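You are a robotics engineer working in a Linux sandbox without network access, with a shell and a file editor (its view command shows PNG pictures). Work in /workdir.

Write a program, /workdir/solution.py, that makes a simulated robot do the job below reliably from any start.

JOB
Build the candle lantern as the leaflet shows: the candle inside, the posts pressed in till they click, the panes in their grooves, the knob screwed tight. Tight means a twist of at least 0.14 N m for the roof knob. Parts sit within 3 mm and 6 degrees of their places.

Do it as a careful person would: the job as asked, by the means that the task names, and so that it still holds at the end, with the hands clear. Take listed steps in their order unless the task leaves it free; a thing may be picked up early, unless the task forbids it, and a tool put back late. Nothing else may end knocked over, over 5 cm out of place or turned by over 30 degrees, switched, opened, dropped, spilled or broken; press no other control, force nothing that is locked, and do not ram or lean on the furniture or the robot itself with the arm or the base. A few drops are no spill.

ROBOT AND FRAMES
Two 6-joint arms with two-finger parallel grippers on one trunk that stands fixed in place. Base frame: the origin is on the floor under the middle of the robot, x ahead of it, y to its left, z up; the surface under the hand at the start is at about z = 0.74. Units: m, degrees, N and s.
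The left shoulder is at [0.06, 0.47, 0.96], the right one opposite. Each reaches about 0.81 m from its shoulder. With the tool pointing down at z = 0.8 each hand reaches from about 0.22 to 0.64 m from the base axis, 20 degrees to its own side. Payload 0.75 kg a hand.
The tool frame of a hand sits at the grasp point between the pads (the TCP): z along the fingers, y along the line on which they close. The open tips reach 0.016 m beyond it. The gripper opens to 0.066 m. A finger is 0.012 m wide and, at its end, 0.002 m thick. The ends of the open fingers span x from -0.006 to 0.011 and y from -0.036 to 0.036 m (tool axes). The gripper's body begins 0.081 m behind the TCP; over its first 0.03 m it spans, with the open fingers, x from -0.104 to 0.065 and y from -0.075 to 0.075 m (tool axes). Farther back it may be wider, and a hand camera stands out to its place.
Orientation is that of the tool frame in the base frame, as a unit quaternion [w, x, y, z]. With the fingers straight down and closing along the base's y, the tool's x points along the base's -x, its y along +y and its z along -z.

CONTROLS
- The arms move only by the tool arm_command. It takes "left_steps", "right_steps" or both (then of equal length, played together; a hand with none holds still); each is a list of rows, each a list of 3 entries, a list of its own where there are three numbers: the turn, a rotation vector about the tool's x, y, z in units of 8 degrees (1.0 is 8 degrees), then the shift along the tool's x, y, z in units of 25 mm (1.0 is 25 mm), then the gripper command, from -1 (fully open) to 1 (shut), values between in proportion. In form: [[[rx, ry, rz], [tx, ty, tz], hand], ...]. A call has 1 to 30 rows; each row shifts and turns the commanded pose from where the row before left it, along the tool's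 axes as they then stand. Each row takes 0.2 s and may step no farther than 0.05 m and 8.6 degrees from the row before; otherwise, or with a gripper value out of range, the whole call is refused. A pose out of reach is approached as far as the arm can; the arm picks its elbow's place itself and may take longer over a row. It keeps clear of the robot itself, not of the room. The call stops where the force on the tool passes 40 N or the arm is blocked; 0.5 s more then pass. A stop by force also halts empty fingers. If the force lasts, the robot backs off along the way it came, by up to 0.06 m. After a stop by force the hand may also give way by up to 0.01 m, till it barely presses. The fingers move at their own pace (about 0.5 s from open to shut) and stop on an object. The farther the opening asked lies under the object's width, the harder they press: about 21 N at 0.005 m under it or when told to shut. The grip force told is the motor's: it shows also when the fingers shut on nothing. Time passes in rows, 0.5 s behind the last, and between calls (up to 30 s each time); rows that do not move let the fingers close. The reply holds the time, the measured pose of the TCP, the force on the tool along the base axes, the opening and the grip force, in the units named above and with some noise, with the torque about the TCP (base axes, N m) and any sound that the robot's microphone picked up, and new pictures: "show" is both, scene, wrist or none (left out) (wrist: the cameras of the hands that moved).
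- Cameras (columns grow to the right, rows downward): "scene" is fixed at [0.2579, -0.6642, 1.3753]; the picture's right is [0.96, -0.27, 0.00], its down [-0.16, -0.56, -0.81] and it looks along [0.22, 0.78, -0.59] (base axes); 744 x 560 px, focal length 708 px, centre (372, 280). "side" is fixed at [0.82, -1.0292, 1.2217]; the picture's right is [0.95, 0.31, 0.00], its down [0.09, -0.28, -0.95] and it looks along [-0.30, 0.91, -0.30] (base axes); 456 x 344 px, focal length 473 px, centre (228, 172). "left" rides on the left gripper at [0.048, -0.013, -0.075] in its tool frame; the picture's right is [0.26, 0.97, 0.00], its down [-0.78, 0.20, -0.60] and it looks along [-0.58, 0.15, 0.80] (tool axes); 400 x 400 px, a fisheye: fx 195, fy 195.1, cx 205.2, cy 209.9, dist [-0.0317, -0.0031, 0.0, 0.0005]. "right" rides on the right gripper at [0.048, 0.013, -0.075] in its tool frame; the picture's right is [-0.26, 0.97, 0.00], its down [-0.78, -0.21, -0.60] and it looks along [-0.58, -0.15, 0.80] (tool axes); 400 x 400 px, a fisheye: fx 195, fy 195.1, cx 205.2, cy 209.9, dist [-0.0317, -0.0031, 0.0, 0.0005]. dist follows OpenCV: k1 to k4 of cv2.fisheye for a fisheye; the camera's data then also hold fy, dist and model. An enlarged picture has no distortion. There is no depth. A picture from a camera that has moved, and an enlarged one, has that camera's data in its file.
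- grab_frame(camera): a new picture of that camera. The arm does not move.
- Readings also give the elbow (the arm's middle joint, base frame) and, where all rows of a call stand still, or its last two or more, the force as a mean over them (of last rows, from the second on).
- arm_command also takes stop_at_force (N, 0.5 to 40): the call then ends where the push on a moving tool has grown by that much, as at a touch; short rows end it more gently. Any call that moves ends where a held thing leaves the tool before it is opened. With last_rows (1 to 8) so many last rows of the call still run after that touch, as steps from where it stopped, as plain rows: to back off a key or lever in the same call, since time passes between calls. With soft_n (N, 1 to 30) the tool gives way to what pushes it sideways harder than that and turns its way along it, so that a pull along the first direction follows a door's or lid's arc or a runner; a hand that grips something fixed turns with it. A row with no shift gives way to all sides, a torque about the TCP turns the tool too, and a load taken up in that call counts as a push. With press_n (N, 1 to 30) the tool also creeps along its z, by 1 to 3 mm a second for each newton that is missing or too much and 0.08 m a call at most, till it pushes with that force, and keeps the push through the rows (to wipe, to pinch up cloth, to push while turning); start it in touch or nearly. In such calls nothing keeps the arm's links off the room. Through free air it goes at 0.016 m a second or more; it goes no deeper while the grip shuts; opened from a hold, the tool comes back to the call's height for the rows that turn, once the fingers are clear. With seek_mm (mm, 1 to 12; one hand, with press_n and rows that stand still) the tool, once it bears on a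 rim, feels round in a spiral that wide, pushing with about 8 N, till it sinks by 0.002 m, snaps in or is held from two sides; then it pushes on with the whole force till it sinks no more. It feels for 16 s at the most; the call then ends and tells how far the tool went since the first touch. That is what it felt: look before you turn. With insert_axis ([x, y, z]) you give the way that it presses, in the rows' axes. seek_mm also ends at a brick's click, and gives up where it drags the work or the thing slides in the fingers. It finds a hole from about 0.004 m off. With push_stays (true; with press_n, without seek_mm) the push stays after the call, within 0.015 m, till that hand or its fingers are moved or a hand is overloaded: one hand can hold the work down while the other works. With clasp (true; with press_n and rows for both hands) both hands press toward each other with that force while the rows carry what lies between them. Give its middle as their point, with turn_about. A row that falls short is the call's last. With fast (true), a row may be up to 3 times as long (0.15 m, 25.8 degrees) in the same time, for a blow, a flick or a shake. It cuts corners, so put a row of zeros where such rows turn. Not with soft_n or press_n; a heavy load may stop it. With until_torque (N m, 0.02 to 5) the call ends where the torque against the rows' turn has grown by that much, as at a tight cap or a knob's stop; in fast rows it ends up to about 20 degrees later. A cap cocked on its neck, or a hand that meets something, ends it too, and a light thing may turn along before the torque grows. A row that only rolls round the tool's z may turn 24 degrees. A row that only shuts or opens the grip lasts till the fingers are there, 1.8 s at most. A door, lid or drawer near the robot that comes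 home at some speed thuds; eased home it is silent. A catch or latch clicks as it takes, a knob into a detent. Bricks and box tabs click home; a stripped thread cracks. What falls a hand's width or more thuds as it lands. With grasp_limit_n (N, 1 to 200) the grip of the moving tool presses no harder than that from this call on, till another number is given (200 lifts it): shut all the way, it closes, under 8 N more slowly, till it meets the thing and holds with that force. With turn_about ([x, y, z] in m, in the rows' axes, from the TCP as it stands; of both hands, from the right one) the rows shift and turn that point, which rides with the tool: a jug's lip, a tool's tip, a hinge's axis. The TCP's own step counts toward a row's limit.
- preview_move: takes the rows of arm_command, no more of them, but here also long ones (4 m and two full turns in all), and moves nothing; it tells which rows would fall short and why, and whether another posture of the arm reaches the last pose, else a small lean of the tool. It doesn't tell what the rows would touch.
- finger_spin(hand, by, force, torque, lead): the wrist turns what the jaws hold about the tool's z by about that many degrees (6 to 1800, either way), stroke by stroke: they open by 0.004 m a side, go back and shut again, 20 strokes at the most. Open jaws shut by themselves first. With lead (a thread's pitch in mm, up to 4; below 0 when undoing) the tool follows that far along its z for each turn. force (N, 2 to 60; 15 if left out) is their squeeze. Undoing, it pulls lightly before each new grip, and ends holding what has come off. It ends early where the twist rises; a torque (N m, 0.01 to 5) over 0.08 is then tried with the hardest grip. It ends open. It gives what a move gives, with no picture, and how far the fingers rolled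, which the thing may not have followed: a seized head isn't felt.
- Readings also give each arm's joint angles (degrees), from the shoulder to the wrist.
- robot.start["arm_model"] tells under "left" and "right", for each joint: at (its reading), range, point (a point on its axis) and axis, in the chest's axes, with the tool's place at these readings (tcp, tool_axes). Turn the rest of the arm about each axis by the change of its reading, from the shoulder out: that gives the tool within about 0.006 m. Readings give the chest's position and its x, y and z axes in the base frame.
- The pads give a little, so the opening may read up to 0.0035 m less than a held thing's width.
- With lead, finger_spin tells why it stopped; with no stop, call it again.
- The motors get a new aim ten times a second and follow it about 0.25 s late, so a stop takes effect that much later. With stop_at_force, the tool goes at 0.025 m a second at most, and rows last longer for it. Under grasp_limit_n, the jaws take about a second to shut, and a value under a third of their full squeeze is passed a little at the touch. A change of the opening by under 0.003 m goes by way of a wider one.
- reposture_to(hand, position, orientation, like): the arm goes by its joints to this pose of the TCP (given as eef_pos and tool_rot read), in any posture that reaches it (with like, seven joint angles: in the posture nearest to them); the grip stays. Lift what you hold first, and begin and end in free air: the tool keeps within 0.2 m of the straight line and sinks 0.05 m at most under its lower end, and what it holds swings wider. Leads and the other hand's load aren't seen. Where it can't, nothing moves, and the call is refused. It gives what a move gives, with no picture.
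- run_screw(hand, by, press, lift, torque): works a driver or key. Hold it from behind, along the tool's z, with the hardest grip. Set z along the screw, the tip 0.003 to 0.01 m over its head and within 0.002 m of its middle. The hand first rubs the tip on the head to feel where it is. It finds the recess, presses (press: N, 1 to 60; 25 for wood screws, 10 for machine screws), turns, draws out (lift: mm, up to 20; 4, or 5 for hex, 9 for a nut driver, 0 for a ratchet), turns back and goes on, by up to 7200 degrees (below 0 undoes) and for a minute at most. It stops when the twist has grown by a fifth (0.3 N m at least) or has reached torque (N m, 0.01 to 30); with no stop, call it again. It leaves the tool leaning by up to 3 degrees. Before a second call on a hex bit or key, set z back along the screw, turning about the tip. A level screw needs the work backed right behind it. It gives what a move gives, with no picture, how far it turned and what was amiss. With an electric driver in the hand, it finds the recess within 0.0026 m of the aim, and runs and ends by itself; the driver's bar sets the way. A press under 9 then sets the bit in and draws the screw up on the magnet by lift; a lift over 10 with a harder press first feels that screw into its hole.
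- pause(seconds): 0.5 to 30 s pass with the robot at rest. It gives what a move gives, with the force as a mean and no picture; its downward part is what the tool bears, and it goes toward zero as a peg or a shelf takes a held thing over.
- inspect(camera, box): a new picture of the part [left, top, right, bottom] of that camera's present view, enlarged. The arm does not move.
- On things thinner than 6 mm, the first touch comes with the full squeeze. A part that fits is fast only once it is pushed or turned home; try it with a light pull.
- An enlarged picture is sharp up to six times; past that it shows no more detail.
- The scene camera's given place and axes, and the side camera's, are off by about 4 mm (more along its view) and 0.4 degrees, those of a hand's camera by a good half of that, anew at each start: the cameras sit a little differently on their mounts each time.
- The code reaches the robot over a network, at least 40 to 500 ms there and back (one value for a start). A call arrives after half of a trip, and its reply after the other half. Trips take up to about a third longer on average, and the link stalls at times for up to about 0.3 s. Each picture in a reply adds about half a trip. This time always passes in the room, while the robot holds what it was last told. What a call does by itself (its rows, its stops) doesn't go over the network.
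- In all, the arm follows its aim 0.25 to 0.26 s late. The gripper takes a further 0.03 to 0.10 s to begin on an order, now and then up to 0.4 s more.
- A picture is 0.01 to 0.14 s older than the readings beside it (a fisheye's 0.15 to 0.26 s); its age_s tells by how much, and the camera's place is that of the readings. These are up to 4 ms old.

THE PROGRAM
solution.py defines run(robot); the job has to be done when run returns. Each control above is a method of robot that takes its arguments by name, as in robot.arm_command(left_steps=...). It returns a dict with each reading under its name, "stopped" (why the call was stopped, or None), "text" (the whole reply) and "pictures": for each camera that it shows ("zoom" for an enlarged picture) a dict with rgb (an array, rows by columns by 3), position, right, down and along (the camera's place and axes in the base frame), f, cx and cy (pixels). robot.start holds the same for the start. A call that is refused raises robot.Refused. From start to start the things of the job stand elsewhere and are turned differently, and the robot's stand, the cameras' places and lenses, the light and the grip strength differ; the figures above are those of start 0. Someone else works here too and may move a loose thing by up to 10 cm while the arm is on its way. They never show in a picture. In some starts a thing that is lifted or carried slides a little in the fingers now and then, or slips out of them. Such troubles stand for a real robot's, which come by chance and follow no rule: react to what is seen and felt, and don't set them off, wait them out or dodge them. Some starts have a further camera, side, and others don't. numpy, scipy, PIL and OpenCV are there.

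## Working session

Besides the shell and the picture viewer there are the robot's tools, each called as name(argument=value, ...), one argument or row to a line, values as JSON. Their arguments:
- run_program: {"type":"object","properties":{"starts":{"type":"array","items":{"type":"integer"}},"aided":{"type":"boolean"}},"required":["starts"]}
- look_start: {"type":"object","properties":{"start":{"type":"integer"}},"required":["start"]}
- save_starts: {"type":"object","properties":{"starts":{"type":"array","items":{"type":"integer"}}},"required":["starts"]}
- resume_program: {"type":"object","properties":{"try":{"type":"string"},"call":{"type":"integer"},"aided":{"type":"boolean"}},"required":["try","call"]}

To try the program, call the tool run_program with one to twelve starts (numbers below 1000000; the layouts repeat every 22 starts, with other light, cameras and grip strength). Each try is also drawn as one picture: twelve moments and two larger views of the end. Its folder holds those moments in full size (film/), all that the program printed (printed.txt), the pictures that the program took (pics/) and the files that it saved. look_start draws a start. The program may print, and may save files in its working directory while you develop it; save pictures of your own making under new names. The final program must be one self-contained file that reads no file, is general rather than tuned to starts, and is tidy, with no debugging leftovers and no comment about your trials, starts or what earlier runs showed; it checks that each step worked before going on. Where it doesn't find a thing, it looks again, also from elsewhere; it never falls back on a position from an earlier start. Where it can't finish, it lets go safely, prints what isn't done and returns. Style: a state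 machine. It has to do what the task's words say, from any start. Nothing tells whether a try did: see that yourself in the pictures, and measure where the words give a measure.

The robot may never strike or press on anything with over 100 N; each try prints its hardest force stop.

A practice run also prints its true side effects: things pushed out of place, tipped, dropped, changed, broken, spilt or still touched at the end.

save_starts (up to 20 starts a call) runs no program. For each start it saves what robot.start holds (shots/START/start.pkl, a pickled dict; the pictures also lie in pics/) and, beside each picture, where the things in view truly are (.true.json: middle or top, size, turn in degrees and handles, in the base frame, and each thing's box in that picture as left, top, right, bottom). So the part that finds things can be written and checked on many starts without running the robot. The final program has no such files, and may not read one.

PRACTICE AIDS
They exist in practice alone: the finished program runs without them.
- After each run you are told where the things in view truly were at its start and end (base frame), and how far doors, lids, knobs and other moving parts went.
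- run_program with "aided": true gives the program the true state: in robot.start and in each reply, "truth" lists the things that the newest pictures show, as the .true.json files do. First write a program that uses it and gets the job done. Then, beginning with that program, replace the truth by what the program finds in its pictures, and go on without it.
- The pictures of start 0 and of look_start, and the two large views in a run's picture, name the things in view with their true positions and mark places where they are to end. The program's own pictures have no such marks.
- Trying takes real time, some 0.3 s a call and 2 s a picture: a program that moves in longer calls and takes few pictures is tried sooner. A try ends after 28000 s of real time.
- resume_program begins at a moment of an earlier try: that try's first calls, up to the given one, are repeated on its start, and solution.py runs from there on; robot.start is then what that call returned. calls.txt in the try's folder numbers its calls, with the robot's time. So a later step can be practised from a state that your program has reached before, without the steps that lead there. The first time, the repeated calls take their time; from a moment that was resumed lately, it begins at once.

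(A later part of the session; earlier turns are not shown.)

run_program(
  starts=[110,111,113,115,116,117,118,119,120,121,122,131],
)

```text
start 110: the program ran to its end; ended at 1710 s after 719 calls; force stops 0; side effects: none; picture: runs/046_start110/film.png
truly, at the start (base frame, m): lantern base middle [0.436, 0.013, 0.752], turned -84.0 degrees; candle socket middle [0.302, -0.066, 0.748], turned 42.0 degrees; red pillar candle middle [0.311, 0.079, 0.771], turned 78.0 degrees; amber glass pane middle [0.499, 0.182, 0.796], turned -95.0 degrees; amber glass pane middle [0.542, 0.178, 0.796], turned -95.0 degrees; amber glass pane middle [0.582, 0.174, 0.796], turned -95.0 degrees; amber glass pane middle [0.619, 0.171, 0.796], turned -95.0 degrees; top frame middle [0.432, -0.177, 0.746], turned 41.0 degrees; lantern roof middle [0.618, -0.126, 0.772], turned -75.0 degrees; lantern post middle [0.308, 0.251, 0.809], turned -101.0 degrees; lantern post middle [0.296, 0.192, 0.809], turned -101.0 degrees; lantern post middle [0.366, 0.24, 0.809], turned -101.0 degrees; lantern post middle [0.355, 0.181, 0.809], turned -101.0 degrees; roof knob middle [0.561, 0.072, 0.751], turned -149.0 degrees; post rack middle [0.331, 0.216, 0.75], turned -101.0 degrees; pane rack middle [0.56, 0.176, 0.752], turned -95.0 degrees
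truly, at the end (base frame, m): lantern base middle [0.372, 0.053, 0.752], turned -99.0 degrees; candle socket middle [0.372, 0.053, 0.768], turned 115.0 degrees; red pillar candle middle [0.373, 0.053, 0.794], turned 98.0 degrees; amber glass pane middle [0.415, 0.047, 0.814], turned -99.0 degrees; amber glass pane middle [0.366, 0.009, 0.814], turned -9.0 degrees; amber glass pane middle [0.379, 0.097, 0.814], turned -9.0 degrees; amber glass pane middle [0.329, 0.06, 0.814], turned -99.0 degrees; top frame middle [0.373, 0.053, 0.872], turned -9.0 degrees; lantern roof middle [0.373, 0.053, 0.903], turned -10.0 degrees; lantern post middle [0.409, 0.003, 0.814], turned -9.0 degrees; lantern post middle [0.423, 0.09, 0.814], turned -99.0 degrees; lantern post middle [0.322, 0.017, 0.814], turned 171.0 degrees; lantern post middle [0.336, 0.104, 0.814], turned -99.0 degrees; roof knob middle [0.373, 0.053, 0.938], turned -141.0 degrees; post rack middle [0.33, 0.216, 0.75], turned -101.0 degrees
retry: post 1
align: the pane does not come to rest over its place
carry: the left arm stopped in row 9 (left hand): the held thing left the tool
END filled 13 calls 719 t 1709.7 cpu 230

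start 111: the program ran to its end; ended at 1242 s after 630 calls; force stops 0; side effects: none; picture: runs/046_start111/film.png
truly, at the start (base frame, m): lantern base middle [0.493, 0.012, 0.752], turned -91.0 degrees; candle socket middle [0.364, -0.02, 0.748], turned -167.0 degrees; red pillar candle middle [0.356, -0.191, 0.771], turned 20.0 degrees; amber glass pane middle [0.48, 0.235, 0.796], turned -71.0 degrees; amber glass pane middle [0.521, 0.249, 0.796], turned -71.0 degrees; amber glass pane middle [0.559, 0.262, 0.796], turned -71.0 degrees; amber glass pane middle [0.594, 0.274, 0.796], turned -71.0 degrees; top frame middle [0.461, -0.156, 0.746], turned 84.0 degrees; lantern roof middle [0.597, -0.14, 0.772], turned -90.0 degrees; lantern post middle [0.308, 0.21, 0.809], turned -81.0 degrees; lantern post middle [0.318, 0.151, 0.809], turned -81.0 degrees; lantern post middle [0.368, 0.219, 0.809], turned -81.0 degrees; lantern post middle [0.377, 0.16, 0.809], turned -81.0 degrees; roof knob middle [0.65, -0.037, 0.751], turned -57.0 degrees; post rack middle [0.343, 0.185, 0.75], turned -81.0 degrees; pane rack middle [0.538, 0.255, 0.752], turned -71.0 degrees
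truly, at the end (base frame, m): lantern base middle [0.346, 0.039, 0.752], turned -89.0 degrees; candle socket middle [0.346, 0.039, 0.768], turned -166.0 degrees; red pillar candle middle [0.346, 0.04, 0.794], turned -11.0 degrees; amber glass pane middle [0.347, -0.006, 0.814], turned 1.0 degrees; amber glass pane middle [0.389, 0.04, 0.814], turned -89.0 degrees; amber glass pane middle [0.302, 0.037, 0.814], turned -89.0 degrees; amber glass pane middle [0.346, 0.082, 0.814], turned 1.0 degrees; top frame middle [0.346, 0.039, 0.872], turned 91.0 degrees; lantern roof middle [0.345, 0.04, 0.903], turned -89.0 degrees; lantern post middle [0.39, -0.005, 0.814], turned -89.0 degrees; lantern post middle [0.389, 0.083, 0.814], turned -90.0 degrees; lantern post middle [0.302, -0.006, 0.814], turned -89.0 degrees; lantern post middle [0.301, 0.082, 0.814], turned -89.0 degrees; roof knob middle [0.345, 0.04, 0.938], turned 19.0 degrees; post rack middle [0.338, 0.19, 0.75], turned -81.0 degrees; blue t-shirt middle [0.528, -0.8, 0.742], its own corners (two of the hem, then the upper outer ends) [[0.297, -0.967, 0.742], [0.297, -0.634, 0.742], [0.643, -0.548, 0.743], [0.643, -1.052, 0.743]], the middle of its top edge [0.731, -0.8, 0.742], 100% lying open
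retry: post 1
retry: pane 1
END filled 13 calls 630 t 1241.7 cpu 181

start 113: the program ran to its end; ended at 1383 s after 674 calls; force stops 0; side effects: none; picture: runs/046_start113/film.png
truly, at the start (base frame, m): lantern base middle [0.49, 0.087, 0.752], turned -96.0 degrees; candle socket middle [0.306, 0.026, 0.748], turned -148.0 degrees; red pillar candle middle [0.324, -0.075, 0.771], turned 53.0 degrees; amber glass pane middle [0.48, 0.233, 0.796], turned -82.0 degrees; amber glass pane middle [0.522, 0.238, 0.796], turned -82.0 degrees; amber glass pane middle [0.562, 0.244, 0.796], turned -82.0 degrees; amber glass pane middle [0.599, 0.249, 0.796], turned -82.0 degrees; top frame middle [0.445, -0.108, 0.746], turned -105.0 degrees; lantern roof middle [0.593, -0.096, 0.772], turned -86.0 degrees; lantern post middle [0.31, 0.228, 0.809], turned -99.0 degrees; lantern post middle [0.301, 0.169, 0.809], turned -99.0 degrees; lantern post middle [0.37, 0.219, 0.809], turned -99.0 degrees; lantern post middle [0.36, 0.16, 0.809], turned -99.0 degrees; roof knob middle [0.598, 0.023, 0.751], turned -1.0 degrees; post rack middle [0.335, 0.194, 0.75], turned -99.0 degrees; pane rack middle [0.54, 0.241, 0.752], turned -82.0 degrees
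truly, at the end (base frame, m): lantern base middle [0.329, 0.054, 0.752], turned -94.0 degrees; candle socket middle [0.329, 0.054, 0.768], turned -154.0 degrees; red pillar candle middle [0.329, 0.053, 0.794], turned 64.0 degrees; amber glass pane middle [0.325, 0.01, 0.814], turned -4.0 degrees; amber glass pane middle [0.374, 0.05, 0.814], turned -94.0 degrees; amber glass pane middle [0.285, 0.058, 0.814], turned -94.0 degrees; amber glass pane middle [0.333, 0.097, 0.814], turned -5.0 degrees; top frame middle [0.33, 0.054, 0.872], turned -95.0 degrees; lantern roof middle [0.33, 0.054, 0.903], turned -96.0 degrees; lantern post middle [0.37, 0.007, 0.814], turned 176.0 degrees; lantern post middle [0.282, 0.013, 0.814], turned 176.0 degrees; lantern post middle [0.376, 0.094, 0.814], turned 176.0 degrees; lantern post middle [0.289, 0.101, 0.814], turned 176.0 degrees; roof knob middle [0.33, 0.054, 0.938], turned 70.0 degrees; blue t-shirt middle [0.529, -0.75, 0.742], its own corners (two of the hem, then the upper outer ends) [[0.297, -0.916, 0.742], [0.297, -0.583, 0.742], [0.643, -0.497, 0.743], [0.643, -1.002, 0.743]], the middle of its top edge [0.731, -0.75, 0.742], 100% lying open; post rack middle [0.33, 0.199, 0.75], turned -100.0 degrees
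drag: the base did not follow
drag: the base is not where it was
retry: pane 1
retry: frame 1
END filled 13 calls 674 t 1382.6 cpu 194

start 115: the program ran to its end; ended at 1309 s after 599 calls; force stops 0; side effects: none; picture: runs/046_start115/film.png
truly, at the start (base frame, m): lantern base middle [0.505, 0.039, 0.752], turned -151.0 degrees; candle socket middle [0.314, 0.103, 0.748], turned 56.0 degrees; red pillar candle middle [0.34, -0.104, 0.771], turned 91.0 degrees; amber glass pane middle [0.502, 0.232, 0.796], turned -104.0 degrees; amber glass pane middle [0.543, 0.221, 0.796], turned -104.0 degrees; amber glass pane middle [0.582, 0.211, 0.796], turned -104.0 degrees; amber glass pane middle [0.618, 0.202, 0.796], turned -104.0 degrees; top frame middle [0.445, -0.162, 0.746], turned -100.0 degrees; lantern roof middle [0.599, -0.193, 0.772], turned -86.0 degrees; lantern post middle [0.301, 0.251, 0.809], turned -98.0 degrees; lantern post middle [0.293, 0.192, 0.809], turned -98.0 degrees; lantern post middle [0.361, 0.243, 0.809], turned -98.0 degrees; lantern post middle [0.353, 0.184, 0.809], turned -98.0 degrees; roof knob middle [0.355, -0.025, 0.751], turned 180.0 degrees; post rack middle [0.327, 0.217, 0.75], turned -98.0 degrees; pane rack middle [0.561, 0.216, 0.752], turned -104.0 degrees
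truly, at the end (base frame, m): lantern base middle [0.439, 0.089, 0.752], turned 167.0 degrees; candle socket middle [0.439, 0.089, 0.768], turned -9.0 degrees; red pillar candle middle [0.439, 0.088, 0.794], turned 174.0 degrees; amber glass pane middle [0.482, 0.079, 0.814], turned -103.0 degrees; amber glass pane middle [0.429, 0.046, 0.814], turned -13.0 degrees; amber glass pane middle [0.45, 0.132, 0.814], turned -13.0 degrees; amber glass pane middle [0.397, 0.099, 0.814], turned -103.0 degrees; top frame middle [0.439, 0.089, 0.872], turned -14.0 degrees; lantern roof middle [0.439, 0.089, 0.903], turned -105.0 degrees; lantern post middle [0.472, 0.037, 0.814], turned -103.0 degrees; lantern post middle [0.492, 0.122, 0.814], turned -103.0 degrees; lantern post middle [0.387, 0.056, 0.814], turned -103.0 degrees; lantern post middle [0.406, 0.142, 0.814], turned -103.0 degrees; roof knob middle [0.439, 0.089, 0.938], turned 14.0 degrees; post rack middle [0.325, 0.22, 0.75], turned -97.0 degrees; blue t-shirt middle [0.528, -0.8, 0.742], its own corners (two of the hem, then the upper outer ends) [[0.297, -0.967, 0.742], [0.297, -0.634, 0.742], [0.643, -0.548, 0.743], [0.643, -1.052, 0.743]], the middle of its top edge [0.731, -0.8, 0.742], 100% lying open
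retry: post 1
retry: pane 1
END filled 13 calls 599 t 1308.9 cpu 192

start 116: the program ran to its end; ended at 1187 s after 598 calls; force stops 0; side effects: none; picture: runs/046_start116/film.png
truly, at the start (base frame, m): lantern base middle [0.494, 0.034, 0.752], turned -107.0 degrees; candle socket middle [0.35, 0.016, 0.748], turned 13.0 degrees; red pillar candle middle [0.328, -0.055, 0.771], turned 171.0 degrees; amber glass pane middle [0.534, 0.21, 0.796], turned -97.0 degrees; amber glass pane middle [0.577, 0.205, 0.796], turned -97.0 degrees; amber glass pane middle [0.617, 0.2, 0.796], turned -97.0 degrees; amber glass pane middle [0.653, 0.195, 0.796], turned -97.0 degrees; top frame middle [0.447, -0.14, 0.746], turned -81.0 degrees; lantern roof middle [0.595, -0.132, 0.772], turned -94.0 degrees; lantern post middle [0.296, 0.173, 0.809], turned -87.0 degrees; lantern post middle [0.299, 0.113, 0.809], turned -87.0 degrees; lantern post middle [0.356, 0.176, 0.809], turned -87.0 degrees; lantern post middle [0.359, 0.116, 0.809], turned -87.0 degrees; roof knob middle [0.572, -0.236, 0.751], turned -74.0 degrees; post rack middle [0.327, 0.144, 0.75], turned -87.0 degrees; pane rack middle [0.595, 0.202, 0.752], turned -97.0 degrees
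truly, at the end (base frame, m): lantern base middle [0.43, 0.092, 0.752], turned -105.0 degrees; candle socket middle [0.431, 0.092, 0.768], turned 29.0 degrees; red pillar candle middle [0.431, 0.092, 0.794], turned -104.0 degrees; amber glass pane middle [0.474, 0.08, 0.814], turned -105.0 degrees; amber glass pane middle [0.42, 0.049, 0.814], turned -15.0 degrees; amber glass pane middle [0.442, 0.135, 0.814], turned -15.0 degrees; amber glass pane middle [0.388, 0.104, 0.814], turned -105.0 degrees; top frame middle [0.43, 0.093, 0.872], turned -105.0 degrees; lantern roof middle [0.429, 0.094, 0.903], turned -15.0 degrees; lantern post middle [0.462, 0.039, 0.814], turned -15.0 degrees; lantern post middle [0.377, 0.061, 0.814], turned -14.0 degrees; lantern post middle [0.484, 0.124, 0.814], turned -105.0 degrees; lantern post middle [0.399, 0.146, 0.814], turned -14.0 degrees; roof knob middle [0.429, 0.094, 0.938], turned -135.0 degrees; blue t-shirt middle [0.528, -0.8, 0.742], its own corners (two of the hem, then the upper outer ends) [[0.297, -0.967, 0.742], [0.297, -0.634, 0.742], [0.643, -0.548, 0.743], [0.643, -1.052, 0.743]], the middle of its top edge [0.731, -0.8, 0.742], 100% lying open; post rack middle [0.3, 0.159, 0.75], turned -93.0 degrees
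retry: post 1
retry: frame 1
END filled 13 calls 598 t 1186.9 cpu 191

start 117: the program ran to its end; ended at 1335 s after 684 calls; force stops 0; side effects: none; picture: runs/046_start117/film.png
truly, at the start (base frame, m): lantern base middle [0.405, -0.007, 0.752], turned 4.0 degrees; candle socket middle [0.285, -0.062, 0.748], turned 171.0 degrees; red pillar candle middle [0.309, -0.195, 0.771], turned 155.0 degrees; amber glass pane middle [0.536, 0.175, 0.796], turned -92.0 degrees; amber glass pane middle [0.579, 0.174, 0.796], turned -92.0 degrees; amber glass pane middle [0.619, 0.173, 0.796], turned -92.0 degrees; amber glass pane middle [0.656, 0.172, 0.796], turned -92.0 degrees; top frame middle [0.447, -0.195, 0.746], turned -175.0 degrees; lantern roof middle [0.606, -0.075, 0.772], turned 71.0 degrees; lantern post middle [0.353, 0.205, 0.809], turned -125.0 degrees; lantern post middle [0.319, 0.156, 0.809], turned -125.0 degrees; lantern post middle [0.402, 0.171, 0.809], turned -125.0 degrees; lantern post middle [0.368, 0.122, 0.809], turned -125.0 degrees; roof knob middle [0.61, 0.077, 0.751], turned -123.0 degrees; post rack middle [0.36, 0.163, 0.75], turned -125.0 degrees; pane rack middle [0.597, 0.174, 0.752], turned -92.0 degrees
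truly, at the end (base frame, m): lantern base middle [0.329, -0.013, 0.752], turned -13.0 degrees; candle socket middle [0.329, -0.012, 0.768], turned 137.0 degrees; red pillar candle middle [0.33, -0.012, 0.794], turned 172.0 degrees; amber glass pane middle [0.318, -0.056, 0.814], turned -13.0 degrees; amber glass pane middle [0.371, -0.022, 0.814], turned -103.0 degrees; amber glass pane middle [0.286, -0.002, 0.814], turned -103.0 degrees; amber glass pane middle [0.339, 0.029, 0.814], turned -13.0 degrees; top frame middle [0.328, -0.014, 0.872], turned -103.0 degrees; lantern roof middle [0.328, -0.014, 0.903], turned 76.0 degrees; lantern post middle [0.362, -0.066, 0.814], turned -103.0 degrees; lantern post middle [0.276, -0.046, 0.814], turned 167.0 degrees; lantern post middle [0.382, 0.02, 0.814], turned -103.0 degrees; lantern post middle [0.296, 0.04, 0.814], turned 167.0 degrees; roof knob middle [0.328, -0.014, 0.938], turned 17.0 degrees; blue t-shirt middle [0.529, -0.8, 0.742], its own corners (two of the hem, then the upper outer ends) [[0.297, -0.966, 0.742], [0.297, -0.633, 0.742], [0.643, -0.547, 0.743], [0.644, -1.052, 0.743]], the middle of its top edge [0.731, -0.8, 0.742], 100% lying open; post rack middle [0.357, 0.168, 0.75], turned -124.0 degrees
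fetch: the socket is not where it was
retry: pane 1
align: the pane does not come to rest over its place
retry: frame 1
END filled 13 calls 684 t 1334.5 cpu 198

start 118: the program ran to its end; ended at 1080 s after 547 calls; force stops 0; side effects: none; picture: runs/046_start118/film.png
truly, at the start (base frame, m): lantern base middle [0.406, 0.058, 0.752], turned 178.0 degrees; candle socket middle [0.326, -0.138, 0.748], turned -61.0 degrees; red pillar candle middle [0.586, -0.006, 0.771], turned -123.0 degrees; amber glass pane middle [0.495, 0.258, 0.796], turned -106.0 degrees; amber glass pane middle [0.536, 0.246, 0.796], turned -106.0 degrees; amber glass pane middle [0.575, 0.235, 0.796], turned -106.0 degrees; amber glass pane middle [0.61, 0.225, 0.796], turned -106.0 degrees; top frame middle [0.459, -0.186, 0.746], turned -114.0 degrees; lantern roof middle [0.61, -0.152, 0.772], turned -89.0 degrees; lantern post middle [0.32, 0.235, 0.809], turned -75.0 degrees; lantern post middle [0.335, 0.177, 0.809], turned -75.0 degrees; lantern post middle [0.378, 0.25, 0.809], turned -75.0 degrees; lantern post middle [0.393, 0.192, 0.809], turned -75.0 degrees; roof knob middle [0.459, -0.071, 0.751], turned -95.0 degrees; post rack middle [0.357, 0.213, 0.75], turned -75.0 degrees; pane rack middle [0.554, 0.241, 0.752], turned -106.0 degrees
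truly, at the end (base frame, m): lantern base middle [0.406, 0.058, 0.752], turned 178.0 degrees; candle socket middle [0.406, 0.059, 0.768], turned -118.0 degrees; red pillar candle middle [0.406, 0.06, 0.794], turned -135.0 degrees; amber glass pane middle [0.405, 0.014, 0.814], turned -2.0 degrees; amber glass pane middle [0.451, 0.056, 0.814], turned -92.0 degrees; amber glass pane middle [0.362, 0.06, 0.814], turned -92.0 degrees; top frame middle [0.406, 0.058, 0.872], turned 177.0 degrees; lantern roof middle [0.406, 0.058, 0.903], turned -94.0 degrees; lantern post middle [0.449, 0.013, 0.814], turned 178.0 degrees; lantern post middle [0.452, 0.101, 0.814], turned -2.0 degrees; lantern post middle [0.361, 0.016, 0.814], turned -92.0 degrees; lantern post middle [0.364, 0.104, 0.814], turned -92.0 degrees; roof knob middle [0.406, 0.058, 0.938], turned 165.0 degrees; post rack middle [0.354, 0.216, 0.75], turned -76.0 degrees; blue t-shirt middle [0.529, -0.8, 0.742], its own corners (two of the hem, then the upper outer ends) [[0.297, -0.966, 0.742], [0.297, -0.633, 0.742], [0.643, -0.547, 0.743], [0.644, -1.052, 0.743]], the middle of its top edge [0.731, -0.8, 0.742], 100% lying open; folded blue t-shirt middle [0.462, -0.395, 0.771], turned -89.0 degrees
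retry: post 1
END filled 13 calls 547 t 1079.5 cpu 179

start 119: the program ran to its end; ended at 1491 s after 666 calls; force stops 0; side effects: none; picture: runs/046_start119/film.png
truly, at the start (base frame, m): lantern base middle [0.559, 0.034, 0.752], turned -102.0 degrees; candle socket middle [0.405, 0.002, 0.748], turned -180.0 degrees; red pillar candle middle [0.36, 0.232, 0.771], turned 172.0 degrees; amber glass pane middle [0.502, 0.212, 0.796], turned -93.0 degrees; amber glass pane middle [0.545, 0.21, 0.796], turned -93.0 degrees; amber glass pane middle [0.585, 0.208, 0.796], turned -93.0 degrees; amber glass pane middle [0.622, 0.205, 0.796], turned -93.0 degrees; top frame middle [0.477, -0.181, 0.746], turned -88.0 degrees; lantern roof middle [0.61, -0.164, 0.772], turned 91.0 degrees; lantern post middle [0.38, 0.149, 0.809], turned -93.0 degrees; lantern post middle [0.377, 0.089, 0.809], turned -93.0 degrees; lantern post middle [0.44, 0.146, 0.809], turned -93.0 degrees; lantern post middle [0.437, 0.086, 0.809], turned -93.0 degrees; roof knob middle [0.357, -0.204, 0.751], turned 133.0 degrees; pane rack middle [0.563, 0.209, 0.752], turned -93.0 degrees; post rack middle [0.408, 0.117, 0.75], turned -93.0 degrees
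truly, at the end (base frame, m): lantern base middle [0.326, -0.002, 0.752], turned -101.0 degrees; candle socket middle [0.326, -0.003, 0.768], turned -134.0 degrees; red pillar candle middle [0.326, -0.004, 0.794], turned -177.0 degrees; amber glass pane middle [0.318, -0.045, 0.814], turned -10.0 degrees; amber glass pane middle [0.369, -0.01, 0.814], turned -101.0 degrees; amber glass pane middle [0.283, 0.005, 0.814], turned -101.0 degrees; amber glass pane middle [0.334, 0.041, 0.814], turned -11.0 degrees; top frame middle [0.325, -0.003, 0.872], turned -11.0 degrees; lantern roof middle [0.325, -0.003, 0.903], turned 78.0 degrees; lantern post middle [0.361, -0.054, 0.814], turned -100.0 degrees; lantern post middle [0.377, 0.033, 0.814], turned -10.0 degrees; lantern post middle [0.275, -0.038, 0.814], turned 170.0 degrees; lantern post middle [0.291, 0.049, 0.814], turned -100.0 degrees; roof knob middle [0.325, -0.003, 0.938], turned -55.0 degrees; blue t-shirt middle [0.528, -0.8, 0.742], its own corners (two of the hem, then the upper outer ends) [[0.297, -0.967, 0.742], [0.297, -0.634, 0.742], [0.643, -0.548, 0.743], [0.643, -1.052, 0.743]], the middle of its top edge [0.731, -0.8, 0.742], 100% lying open; folded blue t-shirt middle [0.462, -0.395, 0.771], turned -89.0 degrees
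retry: post 1
retry: pane 1
retry: pane 2
retry: pane 3
END filled 13 calls 666 t 1491.3 cpu 186

start 120: the program ran to its end; ended at 1387 s after 640 calls; force stops 0; side effects: none; picture: runs/046_start120/film.png
truly, at the start (base frame, m): lantern base middle [0.573, 0.035, 0.752], turned 176.0 degrees; candle socket middle [0.429, 0.078, 0.748], turned 54.0 degrees; red pillar candle middle [0.353, 0.055, 0.771], turned 30.0 degrees; amber glass pane middle [0.513, 0.257, 0.796], turned -109.0 degrees; amber glass pane middle [0.553, 0.243, 0.796], turned -109.0 degrees; amber glass pane middle [0.591, 0.23, 0.796], turned -109.0 degrees; amber glass pane middle [0.627, 0.218, 0.796], turned -109.0 degrees; top frame middle [0.346, -0.083, 0.746], turned -77.0 degrees; lantern roof middle [0.605, -0.116, 0.772], turned -93.0 degrees; lantern post middle [0.303, 0.226, 0.809], turned -87.0 degrees; lantern post middle [0.306, 0.166, 0.809], turned -87.0 degrees; lantern post middle [0.363, 0.23, 0.809], turned -87.0 degrees; lantern post middle [0.366, 0.17, 0.809], turned -87.0 degrees; roof knob middle [0.331, -0.24, 0.751], turned -142.0 degrees; post rack middle [0.334, 0.198, 0.75], turned -87.0 degrees; pane rack middle [0.571, 0.237, 0.752], turned -109.0 degrees
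truly, at the end (base frame, m): lantern base middle [0.378, 0.08, 0.752], turned 176.0 degrees; candle socket middle [0.379, 0.08, 0.768], turned 89.0 degrees; red pillar candle middle [0.379, 0.08, 0.794], turned 36.0 degrees; amber glass pane middle [0.376, 0.036, 0.814], turned -4.0 degrees; amber glass pane middle [0.423, 0.077, 0.814], turned -94.0 degrees; amber glass pane middle [0.335, 0.084, 0.814], turned -94.0 degrees; amber glass pane middle [0.382, 0.124, 0.814], turned -4.0 degrees; top frame middle [0.378, 0.08, 0.872], turned -4.0 degrees; lantern roof middle [0.377, 0.08, 0.903], turned -94.0 degrees; lantern post middle [0.419, 0.033, 0.814], turned 176.0 degrees; lantern post middle [0.331, 0.04, 0.814], turned 176.0 degrees; lantern post middle [0.425, 0.121, 0.814], turned -94.0 degrees; lantern post middle [0.338, 0.127, 0.814], turned 176.0 degrees; roof knob middle [0.377, 0.08, 0.938], turned -158.0 degrees; post rack middle [0.335, 0.232, 0.75], turned -93.0 degrees; blue t-shirt middle [0.529, -0.8, 0.742], its own corners (two of the hem, then the upper outer ends) [[0.297, -0.966, 0.742], [0.297, -0.633, 0.742], [0.643, -0.547, 0.743], [0.644, -1.052, 0.743]], the middle of its top edge [0.731, -0.8, 0.742], 100% lying open
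retry: frame 1
END filled 13 calls 640 t 1387.3 cpu 186

start 121: the program ran to its end; ended at 1160 s after 562 calls; force stops 0; side effects: none; picture: runs/046_start121/film.png
truly, at the start (base frame, m): lantern base middle [0.497, 0.036, 0.752], turned 17.0 degrees; candle socket middle [0.289, 0.06, 0.748], turned -154.0 degrees; red pillar candle middle [0.343, -0.07, 0.771], turned -114.0 degrees; amber glass pane middle [0.475, 0.251, 0.796], turned -109.0 degrees; amber glass pane middle [0.515, 0.237, 0.796], turned -109.0 degrees; amber glass pane middle [0.553, 0.224, 0.796], turned -109.0 degrees; amber glass pane middle [0.588, 0.212, 0.796], turned -109.0 degrees; top frame middle [0.445, -0.157, 0.746], turned -86.0 degrees; lantern roof middle [0.585, -0.137, 0.772], turned -86.0 degrees; lantern post middle [0.32, 0.267, 0.809], turned -109.0 degrees; lantern post middle [0.301, 0.211, 0.809], turned -109.0 degrees; lantern post middle [0.377, 0.247, 0.809], turned -109.0 degrees; lantern post middle [0.357, 0.191, 0.809], turned -109.0 degrees; roof knob middle [0.621, 0.056, 0.751], turned 113.0 degrees; post rack middle [0.339, 0.229, 0.75], turned -109.0 degrees; pane rack middle [0.533, 0.231, 0.752], turned -109.0 degrees
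truly, at the end (base frame, m): lantern base middle [0.405, 0.08, 0.752], turned 17.0 degrees; candle socket middle [0.405, 0.08, 0.768], turned -144.0 degrees; red pillar candle middle [0.406, 0.08, 0.794], turned -83.0 degrees; amber glass pane middle [0.419, 0.037, 0.814], turned 17.0 degrees; amber glass pane middle [0.448, 0.092, 0.814], turned -73.0 degrees; amber glass pane middle [0.363, 0.067, 0.814], turned -73.0 degrees; amber glass pane middle [0.393, 0.121, 0.814], turned 17.0 degrees; top frame middle [0.405, 0.08, 0.872], turned -73.0 degrees; lantern roof middle [0.404, 0.081, 0.903], turned -73.0 degrees; lantern post middle [0.46, 0.05, 0.814], turned -163.0 degrees; lantern post middle [0.376, 0.025, 0.814], turned -163.0 degrees; lantern post middle [0.435, 0.135, 0.814], turned -163.0 degrees; lantern post middle [0.351, 0.109, 0.814], turned -162.0 degrees; roof knob middle [0.404, 0.081, 0.938], turned -130.0 degrees; post rack middle [0.338, 0.23, 0.75], turned -110.0 degrees; blue t-shirt middle [0.528, -0.8, 0.742], its own corners (two of the hem, then the upper outer ends) [[0.297, -0.967, 0.742], [0.297, -0.634, 0.742], [0.643, -0.548, 0.743], [0.643, -1.052, 0.743]], the middle of its top edge [0.731, -0.8, 0.742], 100% lying open
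retry: post 1
END filled 13 calls 562 t 1160.2 cpu 187

start 122: the program ran to its end; ended at 1234 s after 529 calls; force stops 0; side effects: none; picture: runs/046_start122/film.png
truly, at the start (base frame, m): lantern base middle [0.502, 0.026, 0.752], turned -136.0 degrees; candle socket middle [0.316, -0.088, 0.748], turned 98.0 degrees; red pillar candle middle [0.339, -0.019, 0.771], turned -60.0 degrees; amber glass pane middle [0.469, 0.241, 0.796], turned -97.0 degrees; amber glass pane middle [0.511, 0.236, 0.796], turned -97.0 degrees; amber glass pane middle [0.551, 0.232, 0.796], turned -97.0 degrees; amber glass pane middle [0.588, 0.227, 0.796], turned -97.0 degrees; top frame middle [0.391, -0.199, 0.746], turned 81.0 degrees; lantern roof middle [0.589, -0.167, 0.772], turned -88.0 degrees; lantern post middle [0.322, 0.239, 0.809], turned -72.0 degrees; lantern post middle [0.34, 0.182, 0.809], turned -72.0 degrees; lantern post middle [0.379, 0.257, 0.809], turned -72.0 degrees; lantern post middle [0.398, 0.2, 0.809], turned -72.0 degrees; roof knob middle [0.631, 0.109, 0.751], turned 47.0 degrees; post rack middle [0.36, 0.22, 0.75], turned -72.0 degrees; pane rack middle [0.53, 0.234, 0.752], turned -97.0 degrees
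truly, at the end (base frame, m): lantern base middle [0.41, 0.095, 0.752], turned -167.0 degrees; candle socket middle [0.41, 0.095, 0.768], turned 36.0 degrees; red pillar candle middle [0.41, 0.095, 0.794], turned -44.0 degrees; amber glass pane middle [0.42, 0.052, 0.814], turned 13.0 degrees; amber glass pane middle [0.452, 0.105, 0.814], turned -77.0 degrees; amber glass pane middle [0.367, 0.085, 0.814], turned -77.0 degrees; amber glass pane middle [0.399, 0.138, 0.814], turned 13.0 degrees; top frame middle [0.41, 0.096, 0.872], turned -167.0 degrees; lantern roof middle [0.409, 0.096, 0.903], turned -78.0 degrees; lantern post middle [0.463, 0.062, 0.814], turned -77.0 degrees; lantern post middle [0.442, 0.148, 0.814], turned -77.0 degrees; lantern post middle [0.377, 0.042, 0.814], turned -77.0 degrees; lantern post middle [0.357, 0.128, 0.814], turned -77.0 degrees; roof knob middle [0.409, 0.096, 0.938], turned 151.0 degrees; post rack middle [0.358, 0.221, 0.75], turned -72.0 degrees; blue t-shirt middle [0.529, -0.8, 0.742], its own corners (two of the hem, then the upper outer ends) [[0.297, -0.966, 0.742], [0.297, -0.633, 0.742], [0.643, -0.547, 0.743], [0.644, -1.052, 0.743]], the middle of its top edge [0.731, -0.8, 0.742], 100% lying open
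END filled 13 calls 529 t 1233.9 cpu 181

start 131: the program ran to its end; ended at 1387 s after 668 calls; force stops 0; side effects: none; picture: runs/046_start131/film.png
truly, at the start (base frame, m): lantern base middle [0.633, -0.087, 0.752], turned 166.0 degrees; candle socket middle [0.424, 0.13, 0.748], turned 162.0 degrees; red pillar candle middle [0.332, 0.039, 0.771], turned 107.0 degrees; amber glass pane middle [0.529, 0.279, 0.796], turned -98.0 degrees; amber glass pane middle [0.571, 0.273, 0.796], turned -98.0 degrees; amber glass pane middle [0.611, 0.267, 0.796], turned -98.0 degrees; amber glass pane middle [0.648, 0.262, 0.796], turned -98.0 degrees; top frame middle [0.455, -0.115, 0.746], turned -9.0 degrees; lantern roof middle [0.58, 0.095, 0.772], turned -111.0 degrees; lantern post middle [0.402, 0.311, 0.809], turned -116.0 degrees; lantern post middle [0.376, 0.257, 0.809], turned -116.0 degrees; lantern post middle [0.456, 0.285, 0.809], turned -116.0 degrees; lantern post middle [0.429, 0.231, 0.809], turned -116.0 degrees; roof knob middle [0.704, 0.235, 0.751], turned -3.0 degrees; post rack middle [0.416, 0.271, 0.75], turned -116.0 degrees; pane rack middle [0.59, 0.27, 0.752], turned -98.0 degrees
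truly, at the end (base frame, m): lantern base middle [0.358, 0.023, 0.752], turned 179.0 degrees; candle socket middle [0.359, 0.023, 0.768], turned 149.0 degrees; red pillar candle middle [0.359, 0.022, 0.794], turned 132.0 degrees; amber glass pane middle [0.358, -0.021, 0.814], turned -1.0 degrees; amber glass pane middle [0.403, 0.022, 0.814], turned -91.0 degrees; amber glass pane middle [0.315, 0.023, 0.814], turned -91.0 degrees; amber glass pane middle [0.36, 0.067, 0.814], turned -1.0 degrees; top frame middle [0.358, 0.023, 0.872], turned -92.0 degrees; lantern roof middle [0.358, 0.023, 0.903], turned 177.0 degrees; lantern post middle [0.402, -0.022, 0.814], turned 179.0 degrees; lantern post middle [0.314, -0.02, 0.814], turned 179.0 degrees; lantern post middle [0.403, 0.066, 0.814], turned 179.0 degrees; lantern post middle [0.315, 0.068, 0.814], turned 179.0 degrees; roof knob middle [0.358, 0.023, 0.938], turned 57.0 degrees; post rack middle [0.413, 0.272, 0.75], turned -115.0 degrees; blue t-shirt middle [0.578, -0.75, 0.742], its own corners (two of the hem, then the upper outer ends) [[0.347, -0.917, 0.742], [0.347, -0.584, 0.742], [0.693, -0.498, 0.743], [0.693, -1.002, 0.743]], the middle of its top edge [0.781, -0.75, 0.742], 100% lying open
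carry: the right arm stopped in row 25 (right hand): the held thing left the tool
drag: the base did not follow
END filled 13 calls 668 t 1386.7 cpu 197
```

```bash
cd /workdir; ls runs/046_start118 | grep -v "state_\|^v0" ; grep -nE "^(==|  plan|  drag|[a-z_]+: |   #|END|  find|  stance)" runs/046_start110/log.txt | cut -c1-200 | tail -42; grep -nE "^(  drag|[a-z_]+: |   #|END|  track base|  find)" runs/046_start113/log.txt | cut -c1-200 | head -14
```

```text
calls.txt
film
film.png
log.txt
pics
printed.txt
solution.py
396:== state 373 decide t=873.9 cpu=187
398:  plan pane seat 0.34 left [603.6 179.1 827.9] yaw -88.0 lean [  0.7 -19.6] -> [323.9 50.1 845.9] yaw -98.7 lean [ -3.  -19.4]
420:align: the pane does not come to rest over its place
421:== state 395 recover t=922.5 cpu=190
451:== state 432 decide t=1009.9 cpu=192
453:  plan frame seat 0.87 right [457.6 -211.6 758.7] yaw 40.9 lean [7.5 6.5] -> [360.5 10.8 884.7] yaw -8.7 lean [ 9.8 -1.5]
479:== state 459 decide t=1070.2 cpu=193
483:  plan roof seat 0.58 right [612.7 -126.2 792.9] yaw 15.1 lean [27.7  7.5] -> [368.7 49.2 923.9] yaw 81.5 lean [ 4.2 28.3]
506:== state 488 decide t=1130.7 cpu=194
508:  plan knob table 0.54 left [556.6 73.6 762.0] yaw -31.6 lean [ 16.7 -10.3] -> [587.8 293.1 762.0] yaw 8.4 lean [19.4  2.9]
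517:   #501 arm_command: stopped in row 9 (left hand): the held thing left the tool; the commanded pose is now the measured one
518:carry: the left arm stopped in row 9 (left hand): the held thing left the tool; the commanded pose is now the measured one
519:== state 501 recover t=1165.2 cpu=194
527:  find knob [(0.54, None), (0.42, None), (0.1, None), (0.11, None)]
529:== state 521 decide t=1215.3 cpu=215
531:  stance 0 (0.94, -4)
532:  stance 90 (0.81, -28)
533:  stance 61 (0.9, 133)
534:  stance 180 (1.47, 0)
536:  plan knob table 0.28 left [498.2 84.5 761.4] yaw -120.2 lean [-14.4 -24.8] -> [529.8 297.4 761.4] yaw -80.2 lean [  4.9 -28.2]
550:== state 546 decide t=1302.1 cpu=219
552:  stance 0 (1.0, -12)
553:  stance 90 (0.76, 3)
554:  stance 61 (0.9, 152)
555:  stance 180 (1.54, 0)
557:  plan knob table 0.27 left [537.4 295.4 759.2] yaw 0.0 lean [-19.6  -0. ] -> [525.4 349.8 762.4] yaw 36.1 lean [35.5 25.9]
569:== state 566 decide t=1347.2 cpu=222
571:  stance 0 (0.76, 1)
572:  stance 90 (0.79, 137)
573:  stance 61 (0.95, 48)
574:  stance 180 (0.8, 0)
576:  plan knob table 0.9 left [520.8 358.0 763.6] yaw 48.2 lean [-19.1 -21.4] -> [548.0 371.8 763.1] yaw 39.1 lean [22.9 18.6]
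589:== state 587 decide t=1395.5 cpu=225
591:  stance 0 (1.47, 0)
592:  stance 90 (0.69, -15)
593:  stance 61 (0.82, 123)
594:  stance 180 (0.9, 0)
595:== state 593 decide t=1406.5 cpu=227
597:  plan knob seat 1.0 left [552.9 374.8 762.5] yaw 0.0 lean [0. 0.] -> [369.5 53.9 948.5] yaw 26.6 lean [0. 0.]
641:   #666 arm_command: stopped in row 6 (left hand): the torque grew by the amount asked; the commanded pose is now the measured one
650:== state 696 decide t=1645.7 cpu=228
659:END filled 13 calls 719 t 1709.7 cpu 230
3:  find base [(0.76, None)]
5:  find frame [(0.81, None)]
7:  find roof [(0.66, None)]
9:  find post rack [(0.65, None)]
11:  find pane rack [(0.57, None)]
13:  find candle [(0.77, None)]
15:  find socket [(0.76, None)]
17:  find knob [(0.66, None)]
26:  find candle [(0.81, None), (0.51, None), (0.67, None)]
29:  find socket [(0.79, None), (0.55, None)]
33:  find knob [(0.67, None), (0.55, None), (0.62, None)]
73:  drag base [-163.0456  -35.3732    0.    ] merit 0.79 left [0.0 44.9 36.5] yaw 0.0 lean [0. 0.]
74:  track base 1.0 0.78 181 [0.27 0.2  0.34] [-0.03 -0.02 -0.01]
86:  track base 0.98 0.8 173 [ 0.6  -0.63  0.42] [-0.05 -0.02 -1.33]
```

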